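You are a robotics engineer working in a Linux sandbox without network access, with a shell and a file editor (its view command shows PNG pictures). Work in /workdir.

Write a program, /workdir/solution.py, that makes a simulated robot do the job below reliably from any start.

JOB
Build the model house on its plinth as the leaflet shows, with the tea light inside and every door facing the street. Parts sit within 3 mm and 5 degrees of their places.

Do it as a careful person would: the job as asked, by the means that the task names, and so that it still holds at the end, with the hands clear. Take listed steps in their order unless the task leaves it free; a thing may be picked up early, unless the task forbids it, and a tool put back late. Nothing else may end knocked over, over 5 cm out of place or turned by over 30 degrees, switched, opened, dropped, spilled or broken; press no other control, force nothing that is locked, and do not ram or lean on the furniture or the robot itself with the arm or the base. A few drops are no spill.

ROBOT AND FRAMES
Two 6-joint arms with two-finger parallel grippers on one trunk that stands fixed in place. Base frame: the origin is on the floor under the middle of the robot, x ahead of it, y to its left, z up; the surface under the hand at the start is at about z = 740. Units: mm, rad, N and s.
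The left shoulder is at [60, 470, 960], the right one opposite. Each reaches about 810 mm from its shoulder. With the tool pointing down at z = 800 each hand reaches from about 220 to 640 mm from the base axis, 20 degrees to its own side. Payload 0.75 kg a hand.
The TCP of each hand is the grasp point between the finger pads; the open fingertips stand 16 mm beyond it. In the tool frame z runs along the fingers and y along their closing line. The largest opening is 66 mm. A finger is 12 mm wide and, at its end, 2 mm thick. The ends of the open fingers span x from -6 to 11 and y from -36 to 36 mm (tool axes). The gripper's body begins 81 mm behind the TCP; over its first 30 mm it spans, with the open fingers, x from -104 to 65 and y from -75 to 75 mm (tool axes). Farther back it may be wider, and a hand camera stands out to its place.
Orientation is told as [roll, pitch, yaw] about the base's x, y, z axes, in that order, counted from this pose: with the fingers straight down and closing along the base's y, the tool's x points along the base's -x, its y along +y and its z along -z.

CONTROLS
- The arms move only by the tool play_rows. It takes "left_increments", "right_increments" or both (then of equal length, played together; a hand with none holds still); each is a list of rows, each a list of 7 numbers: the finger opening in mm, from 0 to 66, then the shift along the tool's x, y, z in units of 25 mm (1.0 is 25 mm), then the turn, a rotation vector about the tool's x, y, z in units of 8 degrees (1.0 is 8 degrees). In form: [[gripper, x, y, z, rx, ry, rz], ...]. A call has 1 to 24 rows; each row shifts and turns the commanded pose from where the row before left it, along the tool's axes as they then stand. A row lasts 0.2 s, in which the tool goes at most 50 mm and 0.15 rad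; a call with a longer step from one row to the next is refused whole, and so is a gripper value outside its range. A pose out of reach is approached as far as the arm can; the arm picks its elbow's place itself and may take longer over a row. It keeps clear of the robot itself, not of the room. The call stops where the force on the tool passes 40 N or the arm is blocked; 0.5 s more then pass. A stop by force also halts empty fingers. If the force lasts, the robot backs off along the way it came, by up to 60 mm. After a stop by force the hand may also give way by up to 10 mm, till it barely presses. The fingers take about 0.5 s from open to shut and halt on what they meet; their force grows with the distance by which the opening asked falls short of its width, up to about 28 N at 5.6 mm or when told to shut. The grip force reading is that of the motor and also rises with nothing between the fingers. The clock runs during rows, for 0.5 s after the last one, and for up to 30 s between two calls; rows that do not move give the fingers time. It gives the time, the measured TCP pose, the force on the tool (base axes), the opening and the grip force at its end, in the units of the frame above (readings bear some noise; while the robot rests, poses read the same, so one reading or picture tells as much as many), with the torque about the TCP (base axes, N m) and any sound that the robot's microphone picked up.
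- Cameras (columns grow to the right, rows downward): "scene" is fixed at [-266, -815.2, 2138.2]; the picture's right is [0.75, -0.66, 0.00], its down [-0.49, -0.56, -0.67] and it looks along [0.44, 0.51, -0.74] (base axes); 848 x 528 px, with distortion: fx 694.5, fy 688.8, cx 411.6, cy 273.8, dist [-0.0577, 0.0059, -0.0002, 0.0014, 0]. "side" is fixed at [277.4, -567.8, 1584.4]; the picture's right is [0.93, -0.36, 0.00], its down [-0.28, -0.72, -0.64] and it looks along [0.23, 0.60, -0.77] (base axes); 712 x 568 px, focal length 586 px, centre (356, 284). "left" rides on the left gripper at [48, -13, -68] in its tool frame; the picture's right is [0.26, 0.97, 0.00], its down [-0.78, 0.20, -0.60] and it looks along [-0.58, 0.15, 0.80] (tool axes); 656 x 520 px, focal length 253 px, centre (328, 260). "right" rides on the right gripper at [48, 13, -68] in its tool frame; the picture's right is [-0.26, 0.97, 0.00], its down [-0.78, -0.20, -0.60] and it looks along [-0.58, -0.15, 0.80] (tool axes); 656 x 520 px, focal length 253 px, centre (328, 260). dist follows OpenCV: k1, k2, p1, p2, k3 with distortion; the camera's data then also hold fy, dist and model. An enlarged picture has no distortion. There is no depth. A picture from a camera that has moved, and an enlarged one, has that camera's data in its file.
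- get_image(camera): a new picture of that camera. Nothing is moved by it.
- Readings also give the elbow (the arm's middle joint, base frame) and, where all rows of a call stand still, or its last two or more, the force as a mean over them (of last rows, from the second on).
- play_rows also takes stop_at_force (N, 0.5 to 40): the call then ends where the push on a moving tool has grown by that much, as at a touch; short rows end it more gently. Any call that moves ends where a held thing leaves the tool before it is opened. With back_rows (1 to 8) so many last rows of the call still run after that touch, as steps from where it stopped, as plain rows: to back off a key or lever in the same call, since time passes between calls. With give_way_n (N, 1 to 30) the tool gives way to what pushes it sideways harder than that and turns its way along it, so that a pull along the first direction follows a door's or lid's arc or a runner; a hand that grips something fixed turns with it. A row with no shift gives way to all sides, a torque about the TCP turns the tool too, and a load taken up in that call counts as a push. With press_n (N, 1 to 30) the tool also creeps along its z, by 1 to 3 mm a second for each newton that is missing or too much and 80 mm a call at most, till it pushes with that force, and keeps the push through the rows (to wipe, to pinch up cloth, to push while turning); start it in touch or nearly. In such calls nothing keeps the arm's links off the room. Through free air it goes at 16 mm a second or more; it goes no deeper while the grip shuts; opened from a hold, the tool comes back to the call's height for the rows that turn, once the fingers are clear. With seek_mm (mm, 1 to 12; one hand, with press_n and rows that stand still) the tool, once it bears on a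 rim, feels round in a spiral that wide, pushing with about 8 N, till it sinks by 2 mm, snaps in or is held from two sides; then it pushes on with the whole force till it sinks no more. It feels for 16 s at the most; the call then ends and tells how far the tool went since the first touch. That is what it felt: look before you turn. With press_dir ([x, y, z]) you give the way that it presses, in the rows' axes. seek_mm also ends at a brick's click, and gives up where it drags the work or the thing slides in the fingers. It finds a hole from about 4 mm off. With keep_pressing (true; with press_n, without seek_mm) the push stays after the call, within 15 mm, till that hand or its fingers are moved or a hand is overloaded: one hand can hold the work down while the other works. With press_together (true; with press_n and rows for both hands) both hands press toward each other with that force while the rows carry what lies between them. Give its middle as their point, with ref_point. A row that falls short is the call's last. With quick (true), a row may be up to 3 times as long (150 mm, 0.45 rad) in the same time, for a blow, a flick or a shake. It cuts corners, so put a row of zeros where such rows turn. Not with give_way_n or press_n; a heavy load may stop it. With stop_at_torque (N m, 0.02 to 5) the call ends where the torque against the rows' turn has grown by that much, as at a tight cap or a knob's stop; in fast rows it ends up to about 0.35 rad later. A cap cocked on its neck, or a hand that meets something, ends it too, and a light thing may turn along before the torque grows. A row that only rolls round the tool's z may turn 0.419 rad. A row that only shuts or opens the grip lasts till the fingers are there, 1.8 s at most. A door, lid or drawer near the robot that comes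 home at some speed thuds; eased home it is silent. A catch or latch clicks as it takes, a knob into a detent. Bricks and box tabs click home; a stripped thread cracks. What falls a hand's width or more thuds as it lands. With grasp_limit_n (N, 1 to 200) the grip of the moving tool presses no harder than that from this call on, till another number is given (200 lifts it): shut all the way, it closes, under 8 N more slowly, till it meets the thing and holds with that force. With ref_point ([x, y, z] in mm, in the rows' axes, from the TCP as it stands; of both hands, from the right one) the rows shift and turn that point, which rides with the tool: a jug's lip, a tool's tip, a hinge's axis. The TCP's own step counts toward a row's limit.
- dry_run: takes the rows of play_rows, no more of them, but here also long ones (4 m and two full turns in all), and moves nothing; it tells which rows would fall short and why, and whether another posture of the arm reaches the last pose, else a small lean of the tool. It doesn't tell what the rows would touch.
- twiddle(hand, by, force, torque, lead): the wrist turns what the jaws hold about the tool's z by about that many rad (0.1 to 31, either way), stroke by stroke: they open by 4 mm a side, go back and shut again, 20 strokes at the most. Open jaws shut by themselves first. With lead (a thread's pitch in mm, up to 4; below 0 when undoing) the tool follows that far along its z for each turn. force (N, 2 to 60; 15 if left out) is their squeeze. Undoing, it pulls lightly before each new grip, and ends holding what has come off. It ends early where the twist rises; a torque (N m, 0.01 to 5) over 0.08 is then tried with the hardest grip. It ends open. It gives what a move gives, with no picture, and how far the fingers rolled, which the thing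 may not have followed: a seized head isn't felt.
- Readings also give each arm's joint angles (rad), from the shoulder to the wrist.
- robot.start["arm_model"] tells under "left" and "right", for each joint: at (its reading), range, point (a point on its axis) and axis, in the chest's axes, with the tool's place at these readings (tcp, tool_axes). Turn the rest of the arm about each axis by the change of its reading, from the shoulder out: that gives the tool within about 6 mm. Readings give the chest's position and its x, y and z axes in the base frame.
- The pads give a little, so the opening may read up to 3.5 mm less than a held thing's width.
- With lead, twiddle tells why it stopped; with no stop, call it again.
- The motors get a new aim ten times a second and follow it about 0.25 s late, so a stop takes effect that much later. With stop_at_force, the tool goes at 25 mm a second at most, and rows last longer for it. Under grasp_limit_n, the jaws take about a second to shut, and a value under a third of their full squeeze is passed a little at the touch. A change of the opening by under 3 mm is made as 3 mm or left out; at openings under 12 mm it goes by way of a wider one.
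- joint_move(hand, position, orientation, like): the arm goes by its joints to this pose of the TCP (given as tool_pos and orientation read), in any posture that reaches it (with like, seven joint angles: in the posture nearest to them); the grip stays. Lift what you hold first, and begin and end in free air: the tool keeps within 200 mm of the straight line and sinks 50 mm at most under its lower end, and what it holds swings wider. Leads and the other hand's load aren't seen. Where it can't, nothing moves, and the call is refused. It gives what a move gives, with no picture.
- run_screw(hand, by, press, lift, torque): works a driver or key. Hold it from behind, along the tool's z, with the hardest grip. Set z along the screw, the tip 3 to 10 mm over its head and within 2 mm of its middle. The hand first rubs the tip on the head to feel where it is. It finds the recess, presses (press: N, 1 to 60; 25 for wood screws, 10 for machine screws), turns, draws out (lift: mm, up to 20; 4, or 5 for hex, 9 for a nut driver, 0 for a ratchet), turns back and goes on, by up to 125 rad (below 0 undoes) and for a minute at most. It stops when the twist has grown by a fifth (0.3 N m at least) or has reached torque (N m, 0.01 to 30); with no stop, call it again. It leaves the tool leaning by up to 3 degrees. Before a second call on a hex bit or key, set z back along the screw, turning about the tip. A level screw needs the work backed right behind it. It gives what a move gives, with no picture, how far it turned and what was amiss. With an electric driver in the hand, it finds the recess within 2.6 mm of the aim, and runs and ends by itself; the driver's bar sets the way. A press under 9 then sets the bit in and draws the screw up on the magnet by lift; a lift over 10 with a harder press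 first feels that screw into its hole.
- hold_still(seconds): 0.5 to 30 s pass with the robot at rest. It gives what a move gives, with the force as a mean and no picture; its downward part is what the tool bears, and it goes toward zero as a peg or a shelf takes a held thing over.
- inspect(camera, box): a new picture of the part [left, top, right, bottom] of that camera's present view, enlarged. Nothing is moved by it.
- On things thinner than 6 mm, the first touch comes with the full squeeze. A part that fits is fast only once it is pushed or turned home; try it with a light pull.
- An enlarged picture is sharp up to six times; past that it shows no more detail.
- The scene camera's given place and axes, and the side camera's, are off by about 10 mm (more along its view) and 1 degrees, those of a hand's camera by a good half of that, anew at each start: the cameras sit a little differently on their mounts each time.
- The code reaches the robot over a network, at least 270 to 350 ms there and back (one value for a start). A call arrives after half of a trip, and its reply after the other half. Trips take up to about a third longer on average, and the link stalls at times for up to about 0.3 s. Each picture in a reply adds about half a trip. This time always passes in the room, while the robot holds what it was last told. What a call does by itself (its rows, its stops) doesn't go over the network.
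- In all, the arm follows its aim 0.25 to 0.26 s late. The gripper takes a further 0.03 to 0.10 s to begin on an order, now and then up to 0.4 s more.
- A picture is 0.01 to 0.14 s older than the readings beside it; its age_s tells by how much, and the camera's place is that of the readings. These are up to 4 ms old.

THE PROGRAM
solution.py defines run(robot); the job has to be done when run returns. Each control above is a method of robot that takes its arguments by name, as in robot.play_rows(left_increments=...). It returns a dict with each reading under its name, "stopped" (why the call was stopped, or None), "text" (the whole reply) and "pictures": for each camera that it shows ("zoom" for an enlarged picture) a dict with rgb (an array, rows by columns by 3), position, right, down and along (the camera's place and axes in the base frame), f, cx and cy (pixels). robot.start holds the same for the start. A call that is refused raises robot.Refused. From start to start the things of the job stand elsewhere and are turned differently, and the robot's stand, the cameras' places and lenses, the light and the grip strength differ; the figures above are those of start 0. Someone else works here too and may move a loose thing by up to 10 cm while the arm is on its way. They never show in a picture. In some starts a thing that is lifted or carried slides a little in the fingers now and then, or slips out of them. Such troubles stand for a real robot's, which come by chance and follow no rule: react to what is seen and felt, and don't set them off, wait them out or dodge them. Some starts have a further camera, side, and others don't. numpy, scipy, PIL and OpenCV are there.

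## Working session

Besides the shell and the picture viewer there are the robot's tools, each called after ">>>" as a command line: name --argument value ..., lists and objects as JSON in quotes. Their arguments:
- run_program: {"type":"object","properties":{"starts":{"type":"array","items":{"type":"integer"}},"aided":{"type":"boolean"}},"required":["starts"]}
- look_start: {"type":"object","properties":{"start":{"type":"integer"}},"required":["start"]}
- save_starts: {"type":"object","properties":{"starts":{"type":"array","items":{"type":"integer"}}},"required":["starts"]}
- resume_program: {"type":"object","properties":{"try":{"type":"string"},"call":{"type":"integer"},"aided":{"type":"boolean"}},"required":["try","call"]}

Start 0 reads:
clock: 0.0
left_tool_pos: [412.6, 234.3, 1015.3]
left_orientation: [0.012, 0.018, -0.004]
left_contact_force: [0.3, 0.0, 0.3]
left_moment: [0.0, -0.02, -0.02]
left_opening: 66.0
left_gripper_force: 0.0
left_joint angles: [0.59, 0.241, 0.0, 1.405, 0.0, 1.518, 0.585]
left_elbow: [167.9, 398.1, 1237.0]
right_tool_pos: [334.4, -111.3, 1008.9]
right_orientation: [-0.018, 0.014, 0.005]
right_contact_force: [-0.4, 0.7, 1.4]
right_moment: [0.01, 0.02, 0.05]
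right_opening: 66.0
right_gripper_force: 0.0
right_joint angles: [0.918, 0.342, 0.0, 1.276, 0.0, 1.548, 0.911]
right_elbow: [154.9, -346.1, 1222.8]
chest position: [-0.0, -0.1, 960.1]
chest axes: [[1.0, -0.0002, 0.0], [0.0002, 1.0, 0.0], [0.0, 0.0, 1.0]]
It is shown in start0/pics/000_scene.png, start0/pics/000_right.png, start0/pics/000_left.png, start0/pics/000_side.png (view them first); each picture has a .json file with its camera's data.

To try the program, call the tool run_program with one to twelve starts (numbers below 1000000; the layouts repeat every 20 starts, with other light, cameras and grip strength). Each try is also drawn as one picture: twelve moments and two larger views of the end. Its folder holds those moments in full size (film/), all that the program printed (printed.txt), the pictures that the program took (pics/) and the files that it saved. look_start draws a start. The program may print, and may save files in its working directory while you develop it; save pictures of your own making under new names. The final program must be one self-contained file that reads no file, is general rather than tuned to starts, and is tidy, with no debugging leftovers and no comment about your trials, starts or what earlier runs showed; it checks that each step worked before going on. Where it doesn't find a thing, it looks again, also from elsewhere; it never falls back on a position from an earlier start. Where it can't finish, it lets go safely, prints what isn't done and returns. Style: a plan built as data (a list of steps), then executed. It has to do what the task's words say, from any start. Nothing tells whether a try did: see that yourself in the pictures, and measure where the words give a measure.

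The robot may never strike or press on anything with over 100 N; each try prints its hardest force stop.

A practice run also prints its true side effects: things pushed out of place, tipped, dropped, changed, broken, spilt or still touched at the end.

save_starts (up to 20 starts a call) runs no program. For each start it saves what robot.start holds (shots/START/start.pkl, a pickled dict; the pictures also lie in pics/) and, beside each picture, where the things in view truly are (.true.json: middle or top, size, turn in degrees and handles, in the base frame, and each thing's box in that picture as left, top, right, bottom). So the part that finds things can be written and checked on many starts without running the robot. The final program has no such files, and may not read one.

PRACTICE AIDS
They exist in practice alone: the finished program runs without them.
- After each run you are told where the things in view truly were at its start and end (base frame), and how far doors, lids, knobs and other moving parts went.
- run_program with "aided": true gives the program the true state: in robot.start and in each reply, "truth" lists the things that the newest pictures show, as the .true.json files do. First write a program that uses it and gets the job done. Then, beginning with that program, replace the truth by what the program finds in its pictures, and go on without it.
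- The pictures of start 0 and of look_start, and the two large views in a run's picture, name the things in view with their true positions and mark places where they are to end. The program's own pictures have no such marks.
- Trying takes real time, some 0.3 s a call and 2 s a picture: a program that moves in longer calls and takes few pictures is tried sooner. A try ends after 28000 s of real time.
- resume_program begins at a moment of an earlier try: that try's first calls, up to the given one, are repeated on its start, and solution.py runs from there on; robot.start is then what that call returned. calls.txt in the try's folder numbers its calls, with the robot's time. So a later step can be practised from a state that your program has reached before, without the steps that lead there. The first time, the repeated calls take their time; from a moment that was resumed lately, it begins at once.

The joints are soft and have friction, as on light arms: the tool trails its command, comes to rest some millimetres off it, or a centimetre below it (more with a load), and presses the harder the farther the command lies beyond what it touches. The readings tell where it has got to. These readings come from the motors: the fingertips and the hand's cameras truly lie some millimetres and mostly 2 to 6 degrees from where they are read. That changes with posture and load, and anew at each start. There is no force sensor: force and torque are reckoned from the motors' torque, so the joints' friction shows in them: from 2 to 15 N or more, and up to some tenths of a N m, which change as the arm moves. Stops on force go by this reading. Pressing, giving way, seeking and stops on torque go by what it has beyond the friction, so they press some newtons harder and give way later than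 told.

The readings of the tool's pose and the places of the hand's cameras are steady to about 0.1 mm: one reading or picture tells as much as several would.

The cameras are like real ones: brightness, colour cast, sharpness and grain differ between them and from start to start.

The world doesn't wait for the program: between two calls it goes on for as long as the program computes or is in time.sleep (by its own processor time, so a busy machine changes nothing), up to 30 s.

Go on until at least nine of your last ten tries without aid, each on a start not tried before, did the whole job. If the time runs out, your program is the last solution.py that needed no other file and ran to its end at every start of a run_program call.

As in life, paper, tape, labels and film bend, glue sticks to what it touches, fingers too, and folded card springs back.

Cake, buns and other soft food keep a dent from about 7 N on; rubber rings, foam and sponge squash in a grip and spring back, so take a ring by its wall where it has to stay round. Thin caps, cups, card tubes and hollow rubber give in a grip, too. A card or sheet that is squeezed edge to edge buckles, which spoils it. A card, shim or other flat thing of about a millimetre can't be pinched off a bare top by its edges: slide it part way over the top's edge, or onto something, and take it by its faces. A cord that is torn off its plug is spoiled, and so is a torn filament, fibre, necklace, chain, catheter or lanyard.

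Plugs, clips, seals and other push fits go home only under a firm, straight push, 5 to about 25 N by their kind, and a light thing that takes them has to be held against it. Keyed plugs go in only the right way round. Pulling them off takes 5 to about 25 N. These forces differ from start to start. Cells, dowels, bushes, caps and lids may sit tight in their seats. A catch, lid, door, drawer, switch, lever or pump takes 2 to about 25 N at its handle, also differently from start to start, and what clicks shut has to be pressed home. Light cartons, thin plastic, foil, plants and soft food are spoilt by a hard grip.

```bash
cd /workdir; ls -laR . | head -50; nproc; free -g; python3 -c "import cv2, scipy, numpy; print(cv2.__version__, scipy.__version__, numpy.__version__)"; python3 --version; pip list 2>/dev/null
```

```text
.:
total 16
drwxr-xr-x  4 agent agent 4096 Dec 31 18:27 .
drwxr-xr-x 22 root  root  4096 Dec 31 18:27 ..
drwxr-xr-x  2 agent agent 4096 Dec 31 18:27 pics
drwxr-xr-x  3 agent agent 4096 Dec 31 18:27 start0

./pics:
total 8
drwxr-xr-x 2 agent agent 4096 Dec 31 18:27 .
drwxr-xr-x 4 agent agent 4096 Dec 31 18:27 ..

./start0:
total 12
drwxr-xr-x 3 agent agent 4096 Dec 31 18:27 .
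drwxr-xr-x 4 agent agent 4096 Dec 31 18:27 ..
drwxr-xr-x 2 agent agent 4096 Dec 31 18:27 pics

./start0/pics:
total 2248
drwxr-xr-x 2 agent agent   4096 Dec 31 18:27 .
drwxr-xr-x 3 agent agent   4096 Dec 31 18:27 ..
-rw-r--r-- 1 agent agent    195 Jan  1  1970 000_left.json
-rw-r--r-- 1 agent agent 452313 Jan  1  1970 000_left.png
-rw-r--r-- 1 agent agent    198 Jan  1  1970 000_right.json
-rw-r--r-- 1 agent agent 422783 Jan  1  1970 000_right.png
-rw-r--r-- 1 agent agent    274 Jan  1  1970 000_scene.json
-rw-r--r-- 1 agent agent 730483 Jan  1  1970 000_scene.png
-rw-r--r-- 1 agent agent    197 Jan  1  1970 000_side.json
-rw-r--r-- 1 agent agent 659501 Jan  1  1970 000_side.png
2
               total        used        free      shared  buff/cache   available
Mem:               3           0           3           0           0           3
Swap:              0           0           0
4.12.0 1.16.1 2.3.5
Python 3.13.15
```

View /workdir/start0/pics/000_scene.png

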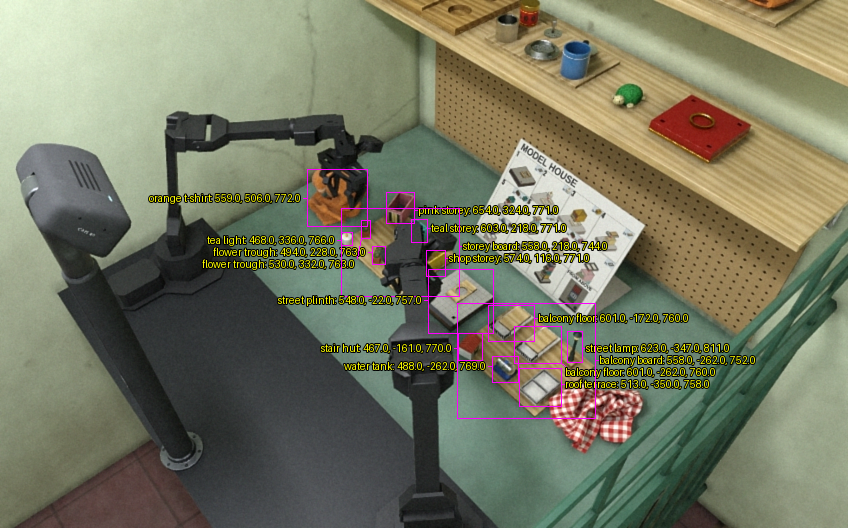

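View /workdir/start0/pics/000_side.png

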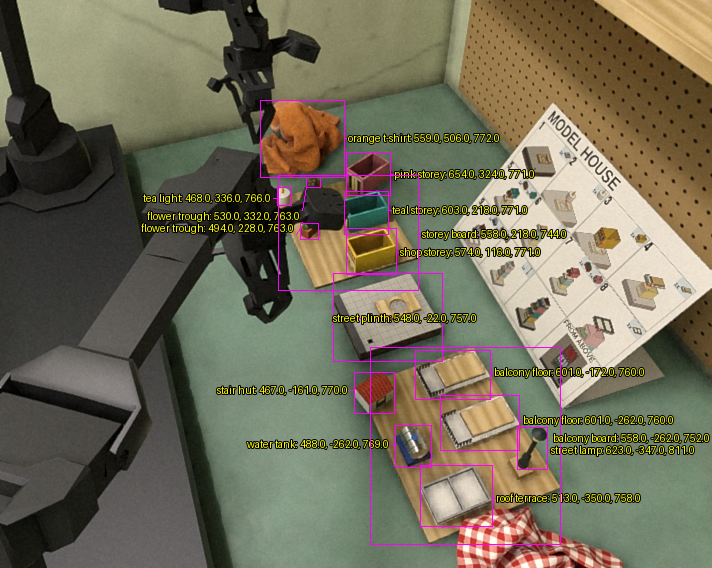

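View /workdir/start0/pics/000_left.png

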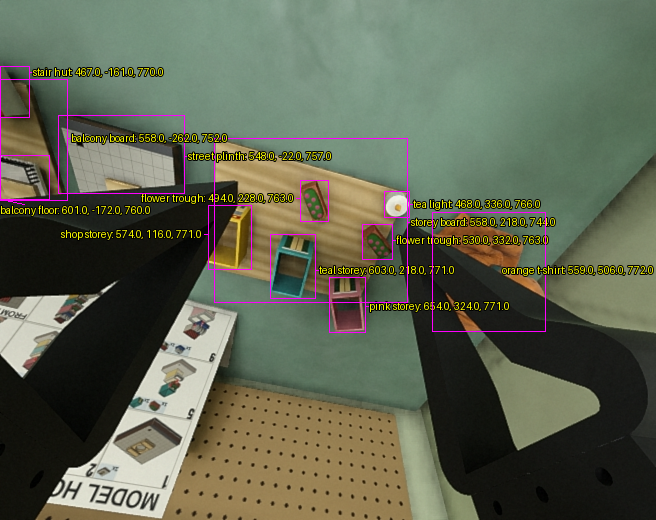

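View /workdir/start0/pics/000_right.png

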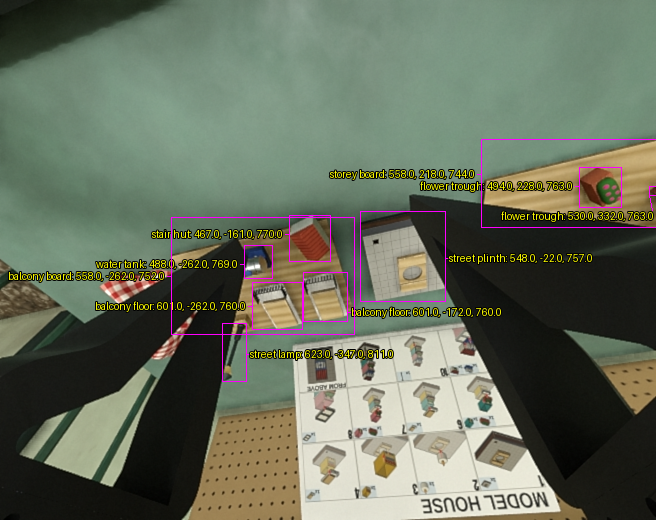

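>>> save_starts --starts '[0,1,2,3,4,5,6,7,8,9,10,11,12,13,14,15,16,17,18,19]'

```text
shots/0: start.pkl, pics/000_scene.true.json, pics/000_right.true.json, pics/000_left.true.json, pics/000_side.true.json
shots/1: start.pkl, pics/000_scene.true.json, pics/000_right.true.json, pics/000_left.true.json, pics/000_side.true.json
shots/2: start.pkl, pics/000_scene.true.json, pics/000_right.true.json, pics/000_left.true.json, pics/000_side.true.json
shots/3: start.pkl, pics/000_scene.true.json, pics/000_right.true.json, pics/000_left.true.json, pics/000_side.true.json
shots/4: start.pkl, pics/000_scene.true.json, pics/000_right.true.json, pics/000_left.true.json, pics/000_side.true.json
shots/5: start.pkl, pics/000_scene.true.json, pics/000_right.true.json, pics/000_left.true.json, pics/000_side.true.json
shots/6: start.pkl, pics/000_scene.true.json, pics/000_right.true.json, pics/000_left.true.json, pics/000_side.true.json
shots/7: start.pkl, pics/000_scene.true.json, pics/000_right.true.json, pics/000_left.true.json, pics/000_side.true.json
shots/8: start.pkl, pics/000_scene.true.json, pics/000_right.true.json, pics/000_left.true.json, pics/000_side.true.json
shots/9: start.pkl, pics/000_scene.true.json, pics/000_right.true.json, pics/000_left.true.json, pics/000_side.true.json
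shots/10: start.pkl, pics/000_scene.true.json, pics/000_right.true.json, pics/000_left.true.json, pics/000_side.true.json
shots/11: start.pkl, pics/000_scene.true.json, pics/000_right.true.json, pics/000_left.true.json, pics/000_side.true.json
shots/12: start.pkl, pics/000_scene.true.json, pics/000_right.true.json, pics/000_left.true.json, pics/000_side.true.json
shots/13: start.pkl, pics/000_scene.true.json, pics/000_right.true.json, pics/000_left.true.json, pics/000_side.true.json
shots/14: start.pkl, pics/000_scene.true.json, pics/000_right.true.json, pics/000_left.true.json, pics/000_side.true.json
shots/15: start.pkl, pics/000_scene.true.json, pics/000_right.true.json, pics/000_left.true.json, pics/000_side.true.json
shots/16: start.pkl, pics/000_scene.true.json, pics/000_right.true.json, pics/000_left.true.json, pics/000_side.true.json
shots/17: start.pkl, pics/000_scene.true.json, pics/000_right.true.json, pics/000_left.true.json, pics/000_side.true.json
shots/18: start.pkl, pics/000_scene.true.json, pics/000_right.true.json, pics/000_left.true.json, pics/000_side.true.json
shots/19: start.pkl, pics/000_scene.true.json, pics/000_right.true.json, pics/000_left.true.json, pics/000_side.true.json
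```

```bash
cd /workdir; cat start0/pics/*.json; ls shots shots/0 shots/0/pics; cat shots/0/pics/*scene.true.json
```

```text
{"position": [365.8, 221.0, 1083.6], "right": [-0.2508, 0.968, 0.0165], "down": [0.7881, 0.1942, 0.5841], "along": [0.5621, 0.1594, -0.8116], "f": 253.4, "cx": 328.0, "cy": 260.0, "age_s": 0.023}{"position": [287.8, -97.2, 1076.6], "right": [0.2514, 0.9676, -0.0222], "down": [0.7859, -0.1907, 0.5883], "along": [0.5649, -0.1654, -0.8083], "f": 253.4, "cx": 328.0, "cy": 260.0, "age_s": 0.046}{"position": [-266.0, -815.2, 2138.2], "right": [0.7546, -0.6562, 0.0], "down": [-0.4856, -0.5583, -0.6726], "along": [0.4414, 0.5075, -0.74], "f": 694.5, "cx": 411.6, "cy": 273.8, "fy": 688.8, "dist": [-0.0577, 0.0059, -0.0002, 0.0014, 0], "model": "radial", "age_s": 0.03}{"position": [277.4, -567.8, 1584.4], "right": [0.9332, -0.3594, 0.0], "down": [-0.2763, -0.7174, -0.6396], "along": [0.2298, 0.5968, -0.7687], "f": 586.4, "cx": 356.0, "cy": 284.0, "age_s": 0.039}shots:
0
1
10
11
12
13
14
15
16
17
18
19
2
3
4
5
6
7
8
9

shots/0:
pics
start.pkl

shots/0/pics:
000_left.json
000_left.png
000_left.true.json
000_right.json
000_right.png
000_right.true.json
000_scene.json
000_scene.png
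000_scene.true.json
000_side.json
000_side.png
000_side.true.json
{"time_s": 0.0, "things": [{"name": "tea light", "centre": [468.0, 336.0, 766.0], "size": [30.0, 30.0, 36.0], "yaw": 155.0, "tilt": 0, "foot_top_z": [748.0, 784.0], "box": [341, 232, 352, 245]}, {"name": "shop storey", "centre": [574.0, 116.0, 771.0], "size": [50.0, 80.0, 46.0], "yaw": -90.0, "tilt": 0, "foot_top_z": [748.0, 794.0], "box": [426, 250, 445, 276]}, {"name": "teal storey", "centre": [603.0, 218.0, 771.0], "size": [50.0, 80.0, 46.0], "yaw": -90.0, "tilt": 0, "foot_top_z": [748.0, 794.0], "box": [411, 219, 427, 242]}, {"name": "pink storey", "centre": [654.0, 324.0, 771.0], "size": [50.0, 80.0, 46.0], "yaw": -67.0, "tilt": 0, "foot_top_z": [748.0, 794.0], "box": [386, 192, 414, 223]}, {"name": "flower trough", "centre": [494.0, 228.0, 763.0], "size": [46.0, 21.0, 31.0], "yaw": -146.0, "tilt": 0, "foot_top_z": [748.0, 779.0], "box": [372, 246, 385, 264]}, {"name": "flower trough", "centre": [530.0, 332.0, 763.0], "size": [46.0, 21.0, 31.0], "yaw": -127.0, "tilt": 0, "foot_top_z": [748.0, 779.0], "box": [361, 220, 370, 238]}, {"name": "balcony floor", "centre": [601.0, -172.0, 760.0], "size": [54.0, 108.0, 23.0], "yaw": -90.0, "tilt": 0, "foot_top_z": [748.0, 771.0], "box": [488, 305, 534, 341]}, {"name": "balcony floor", "centre": [601.0, -262.0, 760.0], "size": [54.0, 108.0, 23.0], "yaw": -90.0, "tilt": 0, "foot_top_z": [748.0, 771.0], "box": [514, 326, 561, 363]}, {"name": "roof terrace", "centre": [513.0, -350.0, 758.0], "size": [54.0, 84.0, 19.0], "yaw": -90.0, "tilt": 0, "foot_top_z": [748.0, 767.0], "box": [519, 368, 561, 406]}, {"name": "stair hut", "centre": [467.0, -161.0, 770.0], "size": [49.0, 39.0, 43.0], "yaw": 15.0, "tilt": 0, "foot_top_z": [748.0, 791.0], "box": [458, 333, 482, 360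]}, {"name": "water tank", "centre": [488.0, -262.0, 769.0], "size": [47.0, 37.0, 42.0], "yaw": -90.0, "tilt": 0, "foot_top_z": [748.0, 791.0], "box": [492, 356, 518, 382]}, {"name": "street lamp", "centre": [623.0, -347.0, 811.0], "size": [21.0, 21.0, 121.0], "yaw": -90.0, "tilt": 0, "foot_top_z": [750.0, 871.0], "box": [567, 331, 582, 362]}, {"name": "storey board", "centre": [558.0, 218.0, 744.0], "size": [260.0, 210.0, 8.0], "yaw": -90.0, "tilt": 0, "foot_top_z": [740.0, 748.0], "box": [341, 208, 459, 296]}, {"name": "street plinth", "centre": [548.0, -22.0, 757.0], "size": [130.0, 150.0, 34.0], "yaw": -90.0, "tilt": 0, "foot_top_z": [740.0, 774.0], "box": [428, 269, 493, 333]}, {"name": "balcony board", "centre": [558.0, -262.0, 752.0], "size": [260.0, 210.0, 24.0], "yaw": -90.0, "tilt": 0, "foot_top_z": [740.0, 764.0], "box": [457, 303, 595, 418]}, {"name": "orange t-shirt", "centre": [559.0, 506.0, 772.0], "corners": [[677.0, 553.0, 748.0], [603.0, 605.0, 742.0], [459.0, 435.0, 743.0], [508.0, 405.0, 744.0]], "top_z": 851.0, "own_corners": [[563.0, 427.0, 741.0], [555.0, 499.0, 741.0], [657.0, 555.0, 741.0], [482.0, 451.0, 741.0]], "lies_open": 0.2, "neck": [581.0, 590.0, 745.0], "box": [307, 169, 367, 226]}]}
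```

```bash
cd /workdir; cat > show_truth.py <<'E'
import json,glob,sys,pickle
for s in range(20):
    T={}
    for f in sorted(glob.glob(f'shots/{s}/pics/*.true.json')):
        for t in json.load(open(f))['things']:
            T[(t['name'],tuple(t['centre']))]=t
    d=pickle.load(open(f'shots/{s}/start.pkl','rb'))
    print('== start',s, list(d['pictures']), d['left_tool_pos'], d['right_tool_pos'], d['chest position'] if 'chest position' in d else '')
    for k,t in T.items():
        print('   ',t['name'],t['centre'],t.get('size'),t.get('yaw'),t.get('tilt'),t.get('foot_top_z'))
E
python3 show_truth.py | head -220; python3 -c "
import pickle
d=pickle.load(open('shots/0/start.pkl','rb'))
for k,v in d.items():
    if k!='pictures': print(k,':',v)
for k,v in d['pictures'].items(): print(k,{a:(b if a!='rgb' else b.shape) for a,b in v.items()})
"
```

```text
== start 0 ['scene', 'right', 'left', 'side'] [412.6, 234.3, 1015.3] [334.4, -111.3, 1008.9] [-0.0, -0.1, 960.1]
    tea light [468.0, 336.0, 766.0] [30.0, 30.0, 36.0] 155.0 0 [748.0, 784.0]
    shop storey [574.0, 116.0, 771.0] [50.0, 80.0, 46.0] -90.0 0 [748.0, 794.0]
    teal storey [603.0, 218.0, 771.0] [50.0, 80.0, 46.0] -90.0 0 [748.0, 794.0]
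    pink storey [654.0, 324.0, 771.0] [50.0, 80.0, 46.0] -67.0 0 [748.0, 794.0]
    flower trough [494.0, 228.0, 763.0] [46.0, 21.0, 31.0] -146.0 0 [748.0, 779.0]
    flower trough [530.0, 332.0, 763.0] [46.0, 21.0, 31.0] -127.0 0 [748.0, 779.0]
    balcony floor [601.0, -172.0, 760.0] [54.0, 108.0, 23.0] -90.0 0 [748.0, 771.0]
    balcony floor [601.0, -262.0, 760.0] [54.0, 108.0, 23.0] -90.0 0 [748.0, 771.0]
    roof terrace [513.0, -350.0, 758.0] [54.0, 84.0, 19.0] -90.0 0 [748.0, 767.0]
    stair hut [467.0, -161.0, 770.0] [49.0, 39.0, 43.0] 15.0 0 [748.0, 791.0]
    water tank [488.0, -262.0, 769.0] [47.0, 37.0, 42.0] -90.0 0 [748.0, 791.0]
    street lamp [623.0, -347.0, 811.0] [21.0, 21.0, 121.0] -90.0 0 [750.0, 871.0]
    storey board [558.0, 218.0, 744.0] [260.0, 210.0, 8.0] -90.0 0 [740.0, 748.0]
    street plinth [548.0, -22.0, 757.0] [130.0, 150.0, 34.0] -90.0 0 [740.0, 774.0]
    balcony board [558.0, -262.0, 752.0] [260.0, 210.0, 24.0] -90.0 0 [740.0, 764.0]
    orange t-shirt [559.0, 506.0, 772.0] None None None None
== start 1 ['scene', 'right', 'left', 'side'] [362.0, 209.2, 1023.0] [404.9, -186.9, 977.5] [-0.0, 0.2, 960.1]
    tea light [522.0, 197.0, 766.0] [30.0, 30.0, 36.0] 23.0 0 [748.0, 784.0]
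    shop storey [667.0, 112.0, 769.0] [50.0, 80.0, 46.0] 123.0 8 [740.0, 797.0]
    teal storey [595.0, 215.0, 771.0] [50.0, 80.0, 46.0] -91.0 0 [748.0, 794.0]
    pink storey [568.0, 337.0, 771.0] [50.0, 80.0, 46.0] 164.0 0 [748.0, 794.0]
    flower trough [451.0, 281.0, 763.0] [46.0, 21.0, 31.0] 26.0 0 [748.0, 779.0]
    flower trough [440.0, 373.0, 751.0] [46.0, 21.0, 31.0] 17.0 90 [740.0, 761.0]
    balcony floor [667.0, -161.0, 759.0] [54.0, 108.0, 23.0] -65.0 9 [739.0, 780.0]
    balcony floor [601.0, -262.0, 760.0] [54.0, 108.0, 23.0] -90.0 0 [748.0, 771.0]
    roof terrace [513.0, -350.0, 758.0] [54.0, 84.0, 19.0] -90.0 0 [748.0, 767.0]
    stair hut [455.0, -183.0, 770.0] [49.0, 39.0, 43.0] -94.0 0 [748.0, 791.0]
    water tank [543.0, -162.0, 769.0] [47.0, 37.0, 42.0] -102.0 0 [748.0, 791.0]
    street lamp [623.0, -347.0, 811.0] [21.0, 21.0, 121.0] -90.0 0 [750.0, 871.0]
    balcony board [558.0, -262.0, 752.0] [260.0, 210.0, 24.0] -90.0 0 [740.0, 764.0]
    street plinth [548.0, -22.0, 757.0] [130.0, 150.0, 34.0] -90.0 0 [740.0, 774.0]
    storey board [550.0, 216.0, 744.0] [260.0, 210.0, 8.0] -91.0 0 [740.0, 748.0]
    checked napkin [573.0, -484.0, 764.0] None None None None
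== start 2 ['scene', 'right', 'left', 'side'] [450.1, 264.8, 982.3] [341.7, -84.3, 1037.2] [0.1, 0.0, 959.9]
    tea light [521.0, 162.0, 766.0] [30.0, 30.0, 36.0] 60.0 0 [748.0, 784.0]
    shop storey [643.0, 174.0, 771.0] [50.0, 80.0, 46.0] 140.0 0 [748.0, 794.0]
    teal storey [447.0, 308.0, 771.0] [50.0, 80.0, 46.0] -109.0 0 [748.0, 794.0]
    pink storey [597.0, 363.0, 769.0] [50.0, 80.0, 46.0] 95.0 15 [740.0, 799.0]
    flower trough [561.0, 274.0, 763.0] [46.0, 21.0, 31.0] 129.0 0 [748.0, 779.0]
    flower trough [663.0, 285.0, 762.0] [46.0, 21.0, 31.0] 42.0 20 [739.0, 785.0]
    balcony floor [599.0, -161.0, 760.0] [54.0, 108.0, 23.0] 32.0 0 [748.0, 771.0]
    balcony floor [661.0, -286.0, 760.0] [54.0, 108.0, 23.0] 91.0 0 [748.0, 771.0]
    roof terrace [513.0, -350.0, 758.0] [54.0, 84.0, 19.0] -90.0 0 [748.0, 767.0]
    stair hut [470.0, -123.0, 767.0] [49.0, 39.0, 43.0] -92.0 18 [739.0, 796.0]
    water tank [558.0, -271.0, 769.0] [47.0, 37.0, 42.0] -62.0 0 [748.0, 791.0]
    street lamp [623.0, -347.0, 811.0] [21.0, 21.0, 121.0] -90.0 0 [750.0, 871.0]
    storey board [553.0, 223.0, 744.0] [260.0, 210.0, 8.0] -89.0 0 [740.0, 748.0]
    orange t-shirt [559.0, 506.0, 772.0] None None None None
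    street plinth [548.0, -22.0, 757.0] [130.0, 150.0, 34.0] -90.0 0 [740.0, 774.0]
    balcony board [558.0, -262.0, 752.0] [260.0, 210.0, 24.0] -90.0 0 [740.0, 764.0]
== start 3 ['scene', 'right', 'left', 'side'] [333.0, 120.8, 1035.0] [274.5, -90.5, 1061.3] [0.1, 0.0, 960.0]
    tea light [496.0, 73.0, 762.0] [30.0, 30.0, 36.0] 115.0 27 [738.0, 787.0]
    shop storey [595.0, 131.0, 771.0] [50.0, 80.0, 46.0] -88.0 0 [748.0, 794.0]
    teal storey [627.0, 224.0, 771.0] [50.0, 80.0, 46.0] -111.0 0 [748.0, 794.0]
    pink storey [463.0, 302.0, 771.0] [50.0, 80.0, 46.0] 109.0 0 [748.0, 794.0]
    flower trough [500.0, 180.0, 763.0] [46.0, 21.0, 31.0] -168.0 0 [748.0, 779.0]
    flower trough [479.0, 230.0, 763.0] [46.0, 21.0, 31.0] -25.0 0 [748.0, 779.0]
    balcony floor [567.0, -173.0, 760.0] [54.0, 108.0, 23.0] -71.0 0 [748.0, 771.0]
    balcony floor [601.0, -262.0, 760.0] [54.0, 108.0, 23.0] -90.0 0 [748.0, 771.0]
    roof terrace [513.0, -350.0, 758.0] [54.0, 84.0, 19.0] -90.0 0 [748.0, 767.0]
    stair hut [458.0, -195.0, 770.0] [49.0, 39.0, 43.0] 94.0 0 [748.0, 791.0]
    water tank [474.0, -268.0, 769.0] [47.0, 37.0, 42.0] -157.0 0 [748.0, 791.0]
    street lamp [623.0, -347.0, 811.0] [21.0, 21.0, 121.0] -90.0 0 [750.0, 871.0]
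    storey board [547.0, 217.0, 744.0] [260.0, 210.0, 8.0] -88.0 0 [740.0, 748.0]
    street plinth [548.0, -22.0, 757.0] [130.0, 150.0, 34.0] -90.0 0 [740.0, 774.0]
== start 4 ['scene', 'right', 'left', 'side'] [317.2, 156.8, 1036.5] [321.5, -145.7, 1036.7] [-0.0, -0.1, 960.0]
    tea light [556.0, 149.0, 766.0] [30.0, 30.0, 36.0] -121.0 0 [748.0, 784.0]
    shop storey [664.0, 100.0, 768.0] [50.0, 80.0, 46.0] -50.0 9 [740.0, 796.0]
    teal storey [636.0, 208.0, 771.0] [50.0, 80.0, 46.0] 1.0 0 [748.0, 794.0]
    pink storey [476.0, 238.0, 771.0] [50.0, 80.0, 46.0] -72.0 0 [748.0, 794.0]
    flower trough [567.0, 245.0, 763.0] [46.0, 21.0, 31.0] 2.0 0 [748.0, 779.0]
    flower trough [523.0, 317.0, 763.0] [46.0, 21.0, 31.0] 20.0 0 [748.0, 779.0]
    balcony floor [648.0, -182.0, 760.0] [54.0, 108.0, 23.0] 135.0 0 [748.0, 771.0]
    balcony floor [654.0, -287.0, 760.0] [54.0, 108.0, 23.0] 89.0 0 [748.0, 771.0]
    roof terrace [513.0, -350.0, 758.0] [54.0, 84.0, 19.0] -90.0 0 [748.0, 767.0]
    stair hut [506.0, -167.0, 770.0] [49.0, 39.0, 43.0] -150.0 0 [748.0, 791.0]
    water tank [488.0, -262.0, 769.0] [47.0, 37.0, 42.0] -90.0 0 [748.0, 791.0]
    street lamp [623.0, -347.0, 811.0] [21.0, 21.0, 121.0] -90.0 0 [750.0, 871.0]
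    storey board [558.0, 218.0, 744.0] [260.0, 210.0, 8.0] -90.0 0 [740.0, 748.0]
    street plinth [548.0, -22.0, 757.0] [130.0, 150.0, 34.0] -90.0 0 [740.0, 774.0]
    balcony board [558.0, -262.0, 752.0] [260.0, 210.0, 24.0] -90.0 0 [740.0, 764.0]
== start 5 ['scene', 'right', 'left', 'side'] [334.7, 115.3, 1047.4] [327.5, -131.8, 983.1] [0.1, -0.4, 960.0]
    tea light [696.0, 106.0, 755.0] [30.0, 30.0, 36.0] -93.0 91 [734.0, 775.0]
    shop storey [567.0, 115.0, 771.0] [50.0, 80.0, 46.0] 156.0 0 [748.0, 794.0]
    teal storey [603.0, 218.0, 771.0] [50.0, 80.0, 46.0] -90.0 0 [748.0, 794.0]
    pink storey [631.0, 336.0, 771.0] [50.0, 80.0, 46.0] -135.0 0 [748.0, 794.0]
    flower trough [520.0, 309.0, 763.0] [46.0, 21.0, 31.0] -118.0 0 [748.0, 779.0]
    flower trough [463.0, 285.0, 763.0] [46.0, 21.0, 31.0] -112.0 0 [748.0, 779.0]
    balcony floor [634.0, -164.0, 760.0] [54.0, 108.0, 23.0] 180.0 0 [748.0, 771.0]
    balcony floor [601.0, -262.0, 760.0] [54.0, 108.0, 23.0] -90.0 0 [748.0, 771.0]
    roof terrace [513.0, -350.0, 758.0] [54.0, 84.0, 19.0] -90.0 0 [748.0, 767.0]
    stair hut [442.0, -179.0, 767.0] [49.0, 39.0, 43.0] -115.0 15 [739.0, 795.0]
    water tank [555.0, -174.0, 769.0] [47.0, 37.0, 42.0] -72.0 0 [748.0, 791.0]
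    street lamp [623.0, -347.0, 811.0] [21.0, 21.0, 121.0] -90.0 0 [750.0, 871.0]
    street plinth [548.0, -22.0, 757.0] [130.0, 150.0, 34.0] -90.0 0 [740.0, 774.0]
    balcony board [558.0, -262.0, 752.0] [260.0, 210.0, 24.0] -90.0 0 [740.0, 764.0]
    storey board [558.0, 218.0, 744.0] [260.0, 210.0, 8.0] -90.0 0 [740.0, 748.0]
== start 6 ['scene', 'right', 'left', 'side'] [311.5, 168.8, 1052.7] [281.5, -61.7, 1061.1] [0.1, 0.0, 960.1]
    tea light [441.0, 286.0, 762.0] [30.0, 30.0, 36.0] 80.0 24 [738.0, 786.0]
    shop storey [650.0, 109.0, 770.0] [50.0, 80.0, 46.0] -8.0 10 [740.0, 799.0]
    teal storey [603.0, 218.0, 771.0] [50.0, 80.0, 46.0] -90.0 0 [748.0, 794.0]
    pink storey [609.0, 347.0, 771.0] [50.0, 80.0, 46.0] 162.0 0 [748.0, 794.0]
    flower trough [519.0, 231.0, 763.0] [46.0, 21.0, 31.0] 158.0 0 [748.0, 779.0]
    flower trough [527.0, 334.0, 763.0] [46.0, 21.0, 31.0] -134.0 0 [748.0, 779.0]
    balcony floor [589.0, -185.0, 760.0] [54.0, 108.0, 23.0] -81.0 0 [748.0, 771.0]
    balcony floor [601.0, -262.0, 760.0] [54.0, 108.0, 23.0] -90.0 0 [748.0, 771.0]
    roof terrace [513.0, -350.0, 758.0] [54.0, 84.0, 19.0] -90.0 0 [748.0, 767.0]
    stair hut [473.0, -115.0, 766.0] [49.0, 39.0, 43.0] -174.0 19 [739.0, 792.0]
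    water tank [488.0, -262.0, 769.0] [47.0, 37.0, 42.0] -90.0 0 [748.0, 791.0]
    street lamp [623.0, -347.0, 811.0] [21.0, 21.0, 121.0] -90.0 0 [750.0, 871.0]
    storey board [558.0, 218.0, 744.0] [260.0, 210.0, 8.0] -90.0 0 [740.0, 748.0]
    street plinth [548.0, -22.0, 757.0] [130.0, 150.0, 34.0] -90.0 0 [740.0, 774.0]
== start 7 ['scene', 'right', 'left', 'side'] [363.0, 206.8, 1016.8] [333.3, -114.5, 990.8] [-0.1, -0.1, 960.2]
    tea light [442.0, 330.0, 762.0] [30.0, 30.0, 36.0] -147.0 28 [737.0, 788.0]
    shop storey [618.0, 192.0, 771.0] [50.0, 80.0, 46.0] 166.0 0 [748.0, 794.0]
    teal storey [637.0, 280.0, 771.0] [50.0, 80.0, 46.0] -90.0 0 [748.0, 794.0]
    pink storey [534.0, 326.0, 771.0] [50.0, 80.0, 46.0] -150.0 0 [748.0, 794.0]
    flower trough [498.0, 218.0, 763.0] [46.0, 21.0, 31.0] -90.0 0 [748.0, 779.0]
    flower trough [459.0, 109.0, 763.0] [46.0, 21.0, 31.0] -71.0 0 [748.0, 779.0]
    balcony floor [609.0, -169.0, 759.0] [54.0, 108.0, 23.0] -96.0 0 [748.0, 771.0]
    balcony floor [599.0, -259.0, 759.0] [54.0, 108.0, 23.0] -96.0 0 [748.0, 771.0]
    roof terrace [503.0, -337.0, 757.0] [54.0, 84.0, 19.0] -96.0 0 [748.0, 767.0]
    stair hut [447.0, -144.0, 766.0] [49.0, 39.0, 43.0] -79.0 14 [739.0, 793.0]
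    water tank [499.0, -254.0, 769.0] [47.0, 37.0, 42.0] -22.0 0 [748.0, 790.0]
    street lamp [612.0, -346.0, 810.0] [21.0, 21.0, 121.0] -96.0 0 [750.0, 871.0]
    street plinth [548.0, -22.0, 757.0] [130.0, 150.0, 34.0] -90.0 0 [740.0, 774.0]
    storey board [558.0, 218.0, 744.0] [260.0, 210.0, 8.0] -90.0 0 [740.0, 748.0]
    balcony board [557.0, -254.0, 752.0] [260.0, 210.0, 24.0] -96.0 0 [740.0, 764.0]
    orange t-shirt [559.0, 506.0, 772.0] None None None None
== start 8 ['scene', 'right', 'left', 'side'] [301.7, 185.4, 1077.0] [266.7, -110.3, 1068.8] [-0.1, 0.2, 960.0]
    tea light [468.0, 192.0, 766.0] [30.0, 30.0, 36.0] -139.0 0 [748.0, 784.0]
    shop storey [577.0, 115.0, 771.0] [50.0, 80.0, 46.0] -7.0 0 [748.0, 794.0]
    teal storey [629.0, 224.0, 771.0] [50.0, 80.0, 46.0] -97.0 0 [748.0, 794.0]
    pink storey [586.0, 304.0, 771.0] [50.0, 80.0, 46.0] -83.0 0 [748.0, 794.0]
    flower trough [523.0, 221.0, 763.0] [46.0, 21.0, 31.0] -56.0 0 [748.0, 779.0]
    flower trough [456.0, 262.0, 763.0] [46.0, 21.0, 31.0] 80.0 0 [748.0, 779.0]
    balcony floor [613.0, -165.0, 759.0] [54.0, 108.0, 23.0] -95.0 0 [748.0, 771.0]
    balcony floor [605.0, -254.0, 759.0] [54.0, 108.0, 23.0] -95.0 0 [748.0, 771.0]
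    roof terrace [509.0, -334.0, 757.0] [54.0, 84.0, 19.0] -95.0 0 [748.0, 767.0]
    stair hut [473.0, -131.0, 769.0] [49.0, 39.0, 43.0] 176.0 0 [748.0, 791.0]
    water tank [486.0, -213.0, 769.0] [47.0, 37.0, 42.0] 21.0 0 [748.0, 790.0]
    street lamp [619.0, -341.0, 810.0] [21.0, 21.0, 121.0] -95.0 0 [750.0, 871.0]
    storey board [552.0, 211.0, 744.0] [260.0, 210.0, 8.0] -83.0 0 [740.0, 748.0]
    street plinth [548.0, -22.0, 757.0] [130.0, 150.0, 34.0] -90.0 0 [740.0, 774.0]
== start 9 ['scene', 'right', 'left', 'side'] [359.9, 213.3, 1057.7] [276.9, -81.6, 1065.8] [0.0, -0.1, 960.1]
    tea light [466.0, 291.0, 766.0] [30.0, 30.0, 36.0] 111.0 0 [748.0, 784.0]
    shop storey [616.0, 111.0, 771.0] [50.0, 80.0, 46.0] -155.0 0 [748.0, 794.0]
    teal storey [533.0, 116.0, 771.0] [50.0, 80.0, 46.0] -178.0 0 [748.0, 794.0]
    pink storey [592.0, 342.0, 771.0] [50.0, 80.0, 46.0] 167.0 0 [748.0, 794.0]
    flower trough [428.0, 122.0, 751.0] [46.0, 21.0, 31.0] -107.0 90 [740.0, 761.0]
    flower trough [510.0, 311.0, 763.0] [46.0, 21.0, 31.0] -98.0 0 [748.0, 779.0]
    balcony floor [565.0, -160.0, 759.0] [54.0, 108.0, 23.0] 174.0 0 [748.0, 771.0]
    balcony floor [663.0, -274.0, 759.0] [54.0, 108.0, 23.0] 76.0 0 [748.0, 771.0]
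    roof terrace [511.0, -345.0, 757.0] [54.0, 84.0, 19.0] -89.0 0 [748.0, 767.0]
    stair hut [483.0, -168.0, 769.0] [49.0, 39.0, 43.0] -89.0 0 [748.0, 791.0]
    water tank [484.0, -258.0, 769.0] [47.0, 37.0, 42.0] -89.0 0 [748.0, 790.0]
    street lamp [621.0, -341.0, 810.0] [21.0, 21.0, 121.0] -89.0 0 [750.0, 871.0]
    storey board [556.0, 222.0, 744.0] [260.0, 210.0, 8.0] -88.0 0 [740.0, 748.0]
    street plinth [548.0, -22.0, 757.0] [130.0, 150.0, 34.0] -90.0 0 [740.0, 774.0]
== start 10 ['scene', 'right', 'left', 'side'] [319.1, 151.5, 1013.1] [326.9, -132.7, 1003.8] [-0.0, 0.0, 959.9]
    tea light [497.0, 106.0, 766.0] [30.0, 30.0, 36.0] -129.0 0 [748.0, 784.0]
    shop storey [594.0, 146.0, 771.0] [50.0, 80.0, 46.0] -23.0 0 [748.0, 794.0]
    teal storey [591.0, 242.0, 771.0] [50.0, 80.0, 46.0] -80.0 0 [748.0, 794.0]
    pink storey [599.0, 353.0, 771.0] [50.0, 80.0, 46.0] 138.0 0 [748.0, 794.0]
    flower trough [465.0, 229.0, 763.0] [46.0, 21.0, 31.0] -112.0 0 [748.0, 779.0]
    flower trough [459.0, 349.0, 763.0] [46.0, 21.0, 31.0] 81.0 0 [748.0, 779.0]
    balcony floor [571.0, -153.0, 760.0] [54.0, 108.0, 23.0] 59.0 0 [748.0, 771.0]
    balcony floor [601.0, -262.0, 760.0] [54.0, 108.0, 23.0] -90.0 0 [748.0, 771.0]
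    roof terrace [513.0, -350.0, 758.0] [54.0, 84.0, 19.0] -90.0 0 [748.0, 767.0]
    stair hut [461.0, -195.0, 770.0] [49.0, 39.0, 43.0] 18.0 0 [748.0, 791.0]
    water tank [488.0, -262.0, 769.0] [47.0, 37.0, 42.0] -90.0 0 [748.0, 791.0]
    street lamp [623.0, -347.0, 811.0] [21.0, 21.0, 121.0] -90.0 0 [750.0, 871.0]
    street plinth [548.0, -22.0, 757.0] [130.0, 150.0, 34.0] -90.0 0 [740.0, 774.0]
    storey board [547.0, 235.0, 744.0] [260.0, 210.0, 8.0] -80.0 0 [740.0, 748.0]
    balcony board [558.0, -262.0, 752.0] [260.0, 210.0, 24.0] -90.0 0 [740.0, 764.0]
== start 11 ['scene', 'right', 'left', 'side'] [348.2, 232.4, 1078.5] [339.1, -96.1, 1001.4] [0.0, 0.1, 959.9]
    tea light [439.0, 293.0, 762.0] [30.0, 30.0, 36.0] 151.0 22 [738.0, 786.0]
    shop storey [471.0, 195.0, 771.0] [50.0, 80.0, 46.0] 100.0 0 [748.0, 794.0]
    teal storey [642.0, 206.0, 771.0] [50.0, 80.0, 46.0] -84.0 0 [748.0, 794.0]
    pink storey [671.0, 293.0, 770.0] [50.0, 80.0, 46.0] 0.0 18 [740.0, 799.0]
    flower trough [599.0, 356.0, 762.0] [46.0, 21.0, 31.0] -140.0 19 [739.0, 784.0]
    flower trough [519.0, 310.0, 763.0] [46.0, 21.0, 31.0] 169.0 0 [748.0, 779.0]
    balcony floor [609.0, -166.0, 759.0] [54.0, 108.0, 23.0] 67.0 0 [748.0, 771.0]
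    balcony floor [595.0, -250.0, 759.0] [54.0, 108.0, 23.0] -92.0 0 [748.0, 771.0]
    roof terrace [504.0, -335.0, 757.0] [54.0, 84.0, 19.0] -92.0 0 [748.0, 767.0]
    stair hut [438.0, -143.0, 767.0] [49.0, 39.0, 43.0] 49.0 13 [739.0, 795.0]
    water tank [466.0, -215.0, 769.0] [47.0, 37.0, 42.0] 59.0 0 [748.0, 790.0]
    street lamp [614.0, -336.0, 810.0] [21.0, 21.0, 121.0] -92.0 0 [750.0, 871.0]
    street plinth [548.0, -22.0, 757.0] [130.0, 150.0, 34.0] -90.0 0 [740.0, 774.0]
    balcony board [552.0, -248.0, 752.0] [260.0, 210.0, 24.0] -92.0 0 [740.0, 764.0]
    storey board [558.0, 218.0, 744.0] [260.0, 210.0, 8.0] -90.0 0 [740.0, 748.0]
== start 12 ['scene', 'right', 'left', 'side'] [326.7, 134.9, 1000.3] [326.8, -132.5, 984.7] [-0.1, -0.1, 960.1]
    tea light [463.0, 222.0, 766.0] [30.0, 30.0, 36.0] 105.0 0 [748.0, 784.0]
    shop storey [575.0, 131.0, 771.0] [50.0, 80.0, 46.0] 165.0 0 [748.0, 794.0]
    teal storey [605.0, 330.0, 771.0] [50.0, 80.0, 46.0] -14.0 0 [748.0, 794.0]
    pink storey [668.0, 133.0, 770.0] [50.0, 80.0, 46.0] -21.0 12 [740.0, 801.0]
    flower trough [424.0, 123.0, 751.0] [46.0, 21.0, 31.0] 68.0 90 [740.0, 761.0]
    flower trough [523.0, 284.0, 763.0] [46.0, 21.0, 31.0] 138.0 0 [748.0, 779.0]
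    balcony floor [595.0, -172.0, 760.0] [54.0, 108.0, 23.0] -92.0 0 [748.0, 771.0]
    balcony floor [591.0, -262.0, 760.0] [54.0, 108.0, 23.0] -92.0 0 [748.0, 771.0]
    roof terrace [500.0, -347.0, 758.0] [54.0, 84.0, 19.0] -92.0 0 [748.0, 767.0]
    stair hut [482.0, -168.0, 770.0] [49.0, 39.0, 43.0] -92.0 0 [748.0, 791.0]
    water tank [478.0, -258.0, 769.0] [47.0, 37.0, 42.0] -92.0 0 [748.0, 791.0]
    street lamp [610.0, -348.0, 811.0] [21.0, 21.0, 121.0] -92.0 0 [750.0, 871.0]
    street plinth [548.0, -22.0, 757.0] [130.0, 150.0, 34.0] -90.0 0 [740.0, 774.0]
    balcony board [548.0, -261.0, 752.0] [260.0, 210.0, 24.0] -92.0 0 [740.0, 764.0]
    storey board [558.0, 218.0, 744.0] [260.0, 210.0, 8.0] -90.0 0 [740.0, 748.0]
== start 13 ['scene', 'right', 'left', 'side'] [370.6, 191.8, 1015.6] [336.0, -106.6, 1045.2] [0.1, 0.0, 959.9]
    tea light [459.0, 103.0, 766.0] [30.0, 30.0, 36.0] 23.0 0 [748.0, 784.0]
    shop storey [586.0, 136.0, 771.0] [50.0, 80.0, 46.0] -92.0 0 [748.0, 794.0]
    teal storey [589.0, 224.0, 771.0] [50.0, 80.0, 46.0] -92.0 0 [748.0, 794.0]
    pink storey [622.0, 303.0, 771.0] [50.0, 80.0, 46.0] -101.0 0 [748.0, 794.0]
    flower trough [535.0, 323.0, 763.0] [46.0, 21.0, 31.0] -179.0 0 [748.0, 779.0]
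    flower trough [458.0, 345.0, 763.0] [46.0, 21.0, 31.0] -12.0 0 [748.0, 779.0]
    balcony floor [610.0, -136.0, 759.0] [54.0, 108.0, 23.0] 85.0 0 [748.0, 771.0]
    balcony floor [582.0, -247.0, 759.0] [54.0, 108.0, 23.0] 176.0 0 [748.0, 771.0]
    roof terrace [521.0, -344.0, 757.0] [54.0, 84.0, 19.0] -93.0 0 [748.0, 767.0]
    stair hut [515.0, -140.0, 769.0] [49.0, 39.0, 43.0] 72.0 0 [748.0, 791.0]
    water tank [504.0, -244.0, 769.0] [47.0, 37.0, 42.0] -177.0 0 [748.0, 790.0]
stopped : None
text : clock: 0.0
left_tool_pos: [412.6, 234.3, 1015.3]
left_orientation: [0.012, 0.018, -0.004]
left_contact_force: [0.3, 0.0, 0.3]
left_moment: [0.0, -0.02, -0.02]
left_opening: 66.0
left_gripper_force: 0.0
left_joint angles: [0.59, 0.241, 0.0, 1.405, 0.0, 1.518, 0.585]
left_elbow: [167.9, 398.1, 1237.0]
right_tool_pos: [334.4, -111.3, 1008.9]
right_orientation: [-0.018, 0.014, 0.005]
right_contact_force: [-0.4, 0.7, 1.4]
right_moment: [0.01, 0.02, 0.05]
right_opening: 66.0
right_gripper_force: 0.0
right_joint angles: [0.918, 0.342, 0.0, 1.276, 0.0, 1.548, 0.911]
right_elbow: [154.9, -346.1, 1222.8]
chest position: [-0.0, -0.1, 960.1]
chest axes: [[1.0, -0.0002, 0.0], [0.0002, 1.0, 0.0], [0.0, 0.0, 1.0]]
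clock : 0.0
left_tool_pos : [412.6, 234.3, 1015.3]
left_orientation : [0.012, 0.018, -0.004]
left_contact_force : [0.3, 0.0, 0.3]
left_moment : [0.0, -0.02, -0.02]
left_opening : 66.0
left_gripper_force : 0.0
left_joint angles : [0.59, 0.241, 0.0, 1.405, 0.0, 1.518, 0.585]
left_elbow : [167.9, 398.1, 1237.0]
right_tool_pos : [334.4, -111.3, 1008.9]
right_orientation : [-0.018, 0.014, 0.005]
right_contact_force : [-0.4, 0.7, 1.4]
right_moment : [0.01, 0.02, 0.05]
right_opening : 66.0
right_gripper_force : 0.0
right_joint angles : [0.918, 0.342, 0.0, 1.276, 0.0, 1.548, 0.911]
right_elbow : [154.9, -346.1, 1222.8]
chest position : [-0.0, -0.1, 960.1]
chest axes : [[1.0, -0.0002, 0.0], [0.0002, 1.0, 0.0], [0.0, 0.0, 1.0]]
arm_model : {'left': {'at': [0.58922, 0.24033, 0.0, 1.40464, -0.00017, 1.51913, 0.58434], 'range': [[-3.05433, 3.05433], [-1.81514, 1.22173], [0.0, 0.0], [0.03491, 3.10669], [-3.05433, 3.05433], [-1.8326, 2.19911], [-3.05433, 3.05433]], 'point': [[60.0, 470.0, -48.1], [60.0, 470.0, 0.0], [60.0, 470.0, 0.0], [167.5, 398.2, 277.2], [333.3, 287.4, 262.4], [416.2, 231.9, 255.0], [414.2, 233.3, 150.2]], 'axis': [[0.0, 0.0, -1.0], [0.5557, 0.8314, 0.0], [0.0, 0.0, 0.0], [0.5557, 0.8314, 0.0], [-0.8291, 0.5541, 0.0742], [0.5557, 0.8314, 0.0001], [0.0186, -0.0126, 0.9997]], 'slides': [False, False, False, False, False, False, False], 'tcp': [412.5, 234.5, 55.3], 'tool_axes': [[-0.9998, 0.004, 0.0179], [0.0042, 0.9999, 0.0125], [-0.0178, 0.0126, -0.9998]]}, 'right': {'at': [0.91735, 0.34174, 0.0, 1.27514, 0.00087, 1.54846, 0.91071], 'range': [[-3.05433, 3.05433], [-1.81514, 1.22173], [0.0, 0.0], [0.03491, 3.10669], [-3.05433, 3.05433], [-1.8326, 2.19911], [-3.05433, 3.05433]], 'point': [[60.0, -470.0, -48.0], [60.0, -470.0, 0.0], [60.0, -470.0, 0.0], [155.2, -345.6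, 262.7], [276.7, -187.0, 253.5], [337.4, -107.7, 248.9], [335.8, -109.6, 144.2]], 'axis': [[0.0, 0.0, 1.0], [-0.794, 0.6079, 0.0], [0.0, 0.0, 0.0], [-0.794, 0.6079, 0.0], [0.6073, 0.7932, -0.046], [-0.794, 0.6079, 0.0008], [-0.015, -0.0183, -0.9997]], 'slides': [False, False, False, False, False, False, False], 'tcp': [334.5, -111.3, 49.2], 'tool_axes': [[-0.9999, -0.0057, 0.0143], [-0.0059, 0.9998, -0.0182], [-0.0142, -0.0183, -0.9997]]}}
scene {'position': array([-266. , -815.2, 2138.2]), 'right': array([ 0.7546, -0.6562,  0.    ]), 'down': array([-0.4856, -0.5583, -0.6726]), 'along': array([ 0.4414,  0.5075, -0.74  ]), 'f': 694.5, 'cx': 411.6, 'cy': 273.8, 'fy': 688.8, 'dist': array([-0.0577,  0.0059, -0.0002,  0.0014,  0.    ]), 'model': 'radial', 'age_s': 0.03, 'rgb': (528, 848, 3)}
right {'position': array([ 287.8,  -97.2, 1076.6]), 'right': array([ 0.2514,  0.9676, -0.0222]), 'down': array([ 0.7859, -0.1907,  0.5883]), 'along': array([ 0.5649, -0.1654, -0.8083]), 'f': 253.4, 'cx': 328.0, 'cy': 260.0, 'age_s': 0.046, 'rgb': (520, 656, 3)}
left {'position': array([ 365.8,  221. , 1083.6]), 'right': array([-0.2508,  0.968 ,  0.0165]), 'down': array([0.7881, 0.1942, 0.5841]), 'along': array([ 0.5621,  0.1594, -0.8116]), 'f': 253.4, 'cx': 328.0, 'cy': 260.0, 'age_s': 0.023, 'rgb': (520, 656, 3)}
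side {'position': array([ 277.4, -567.8, 1584.4]), 'right': array([ 0.9332, -0.3594,  0.    ]), 'down': array([-0.2763, -0.7174, -0.6396]), 'along': array([ 0.2298,  0.5968, -0.7687]), 'f': 586.4, 'cx': 356.0, 'cy': 284.0, 'age_s': 0.039, 'rgb': (568, 712, 3)}Exception ignored on flushing sys.stdout:
BrokenPipeError: [Errno 32] Broken pipe
```

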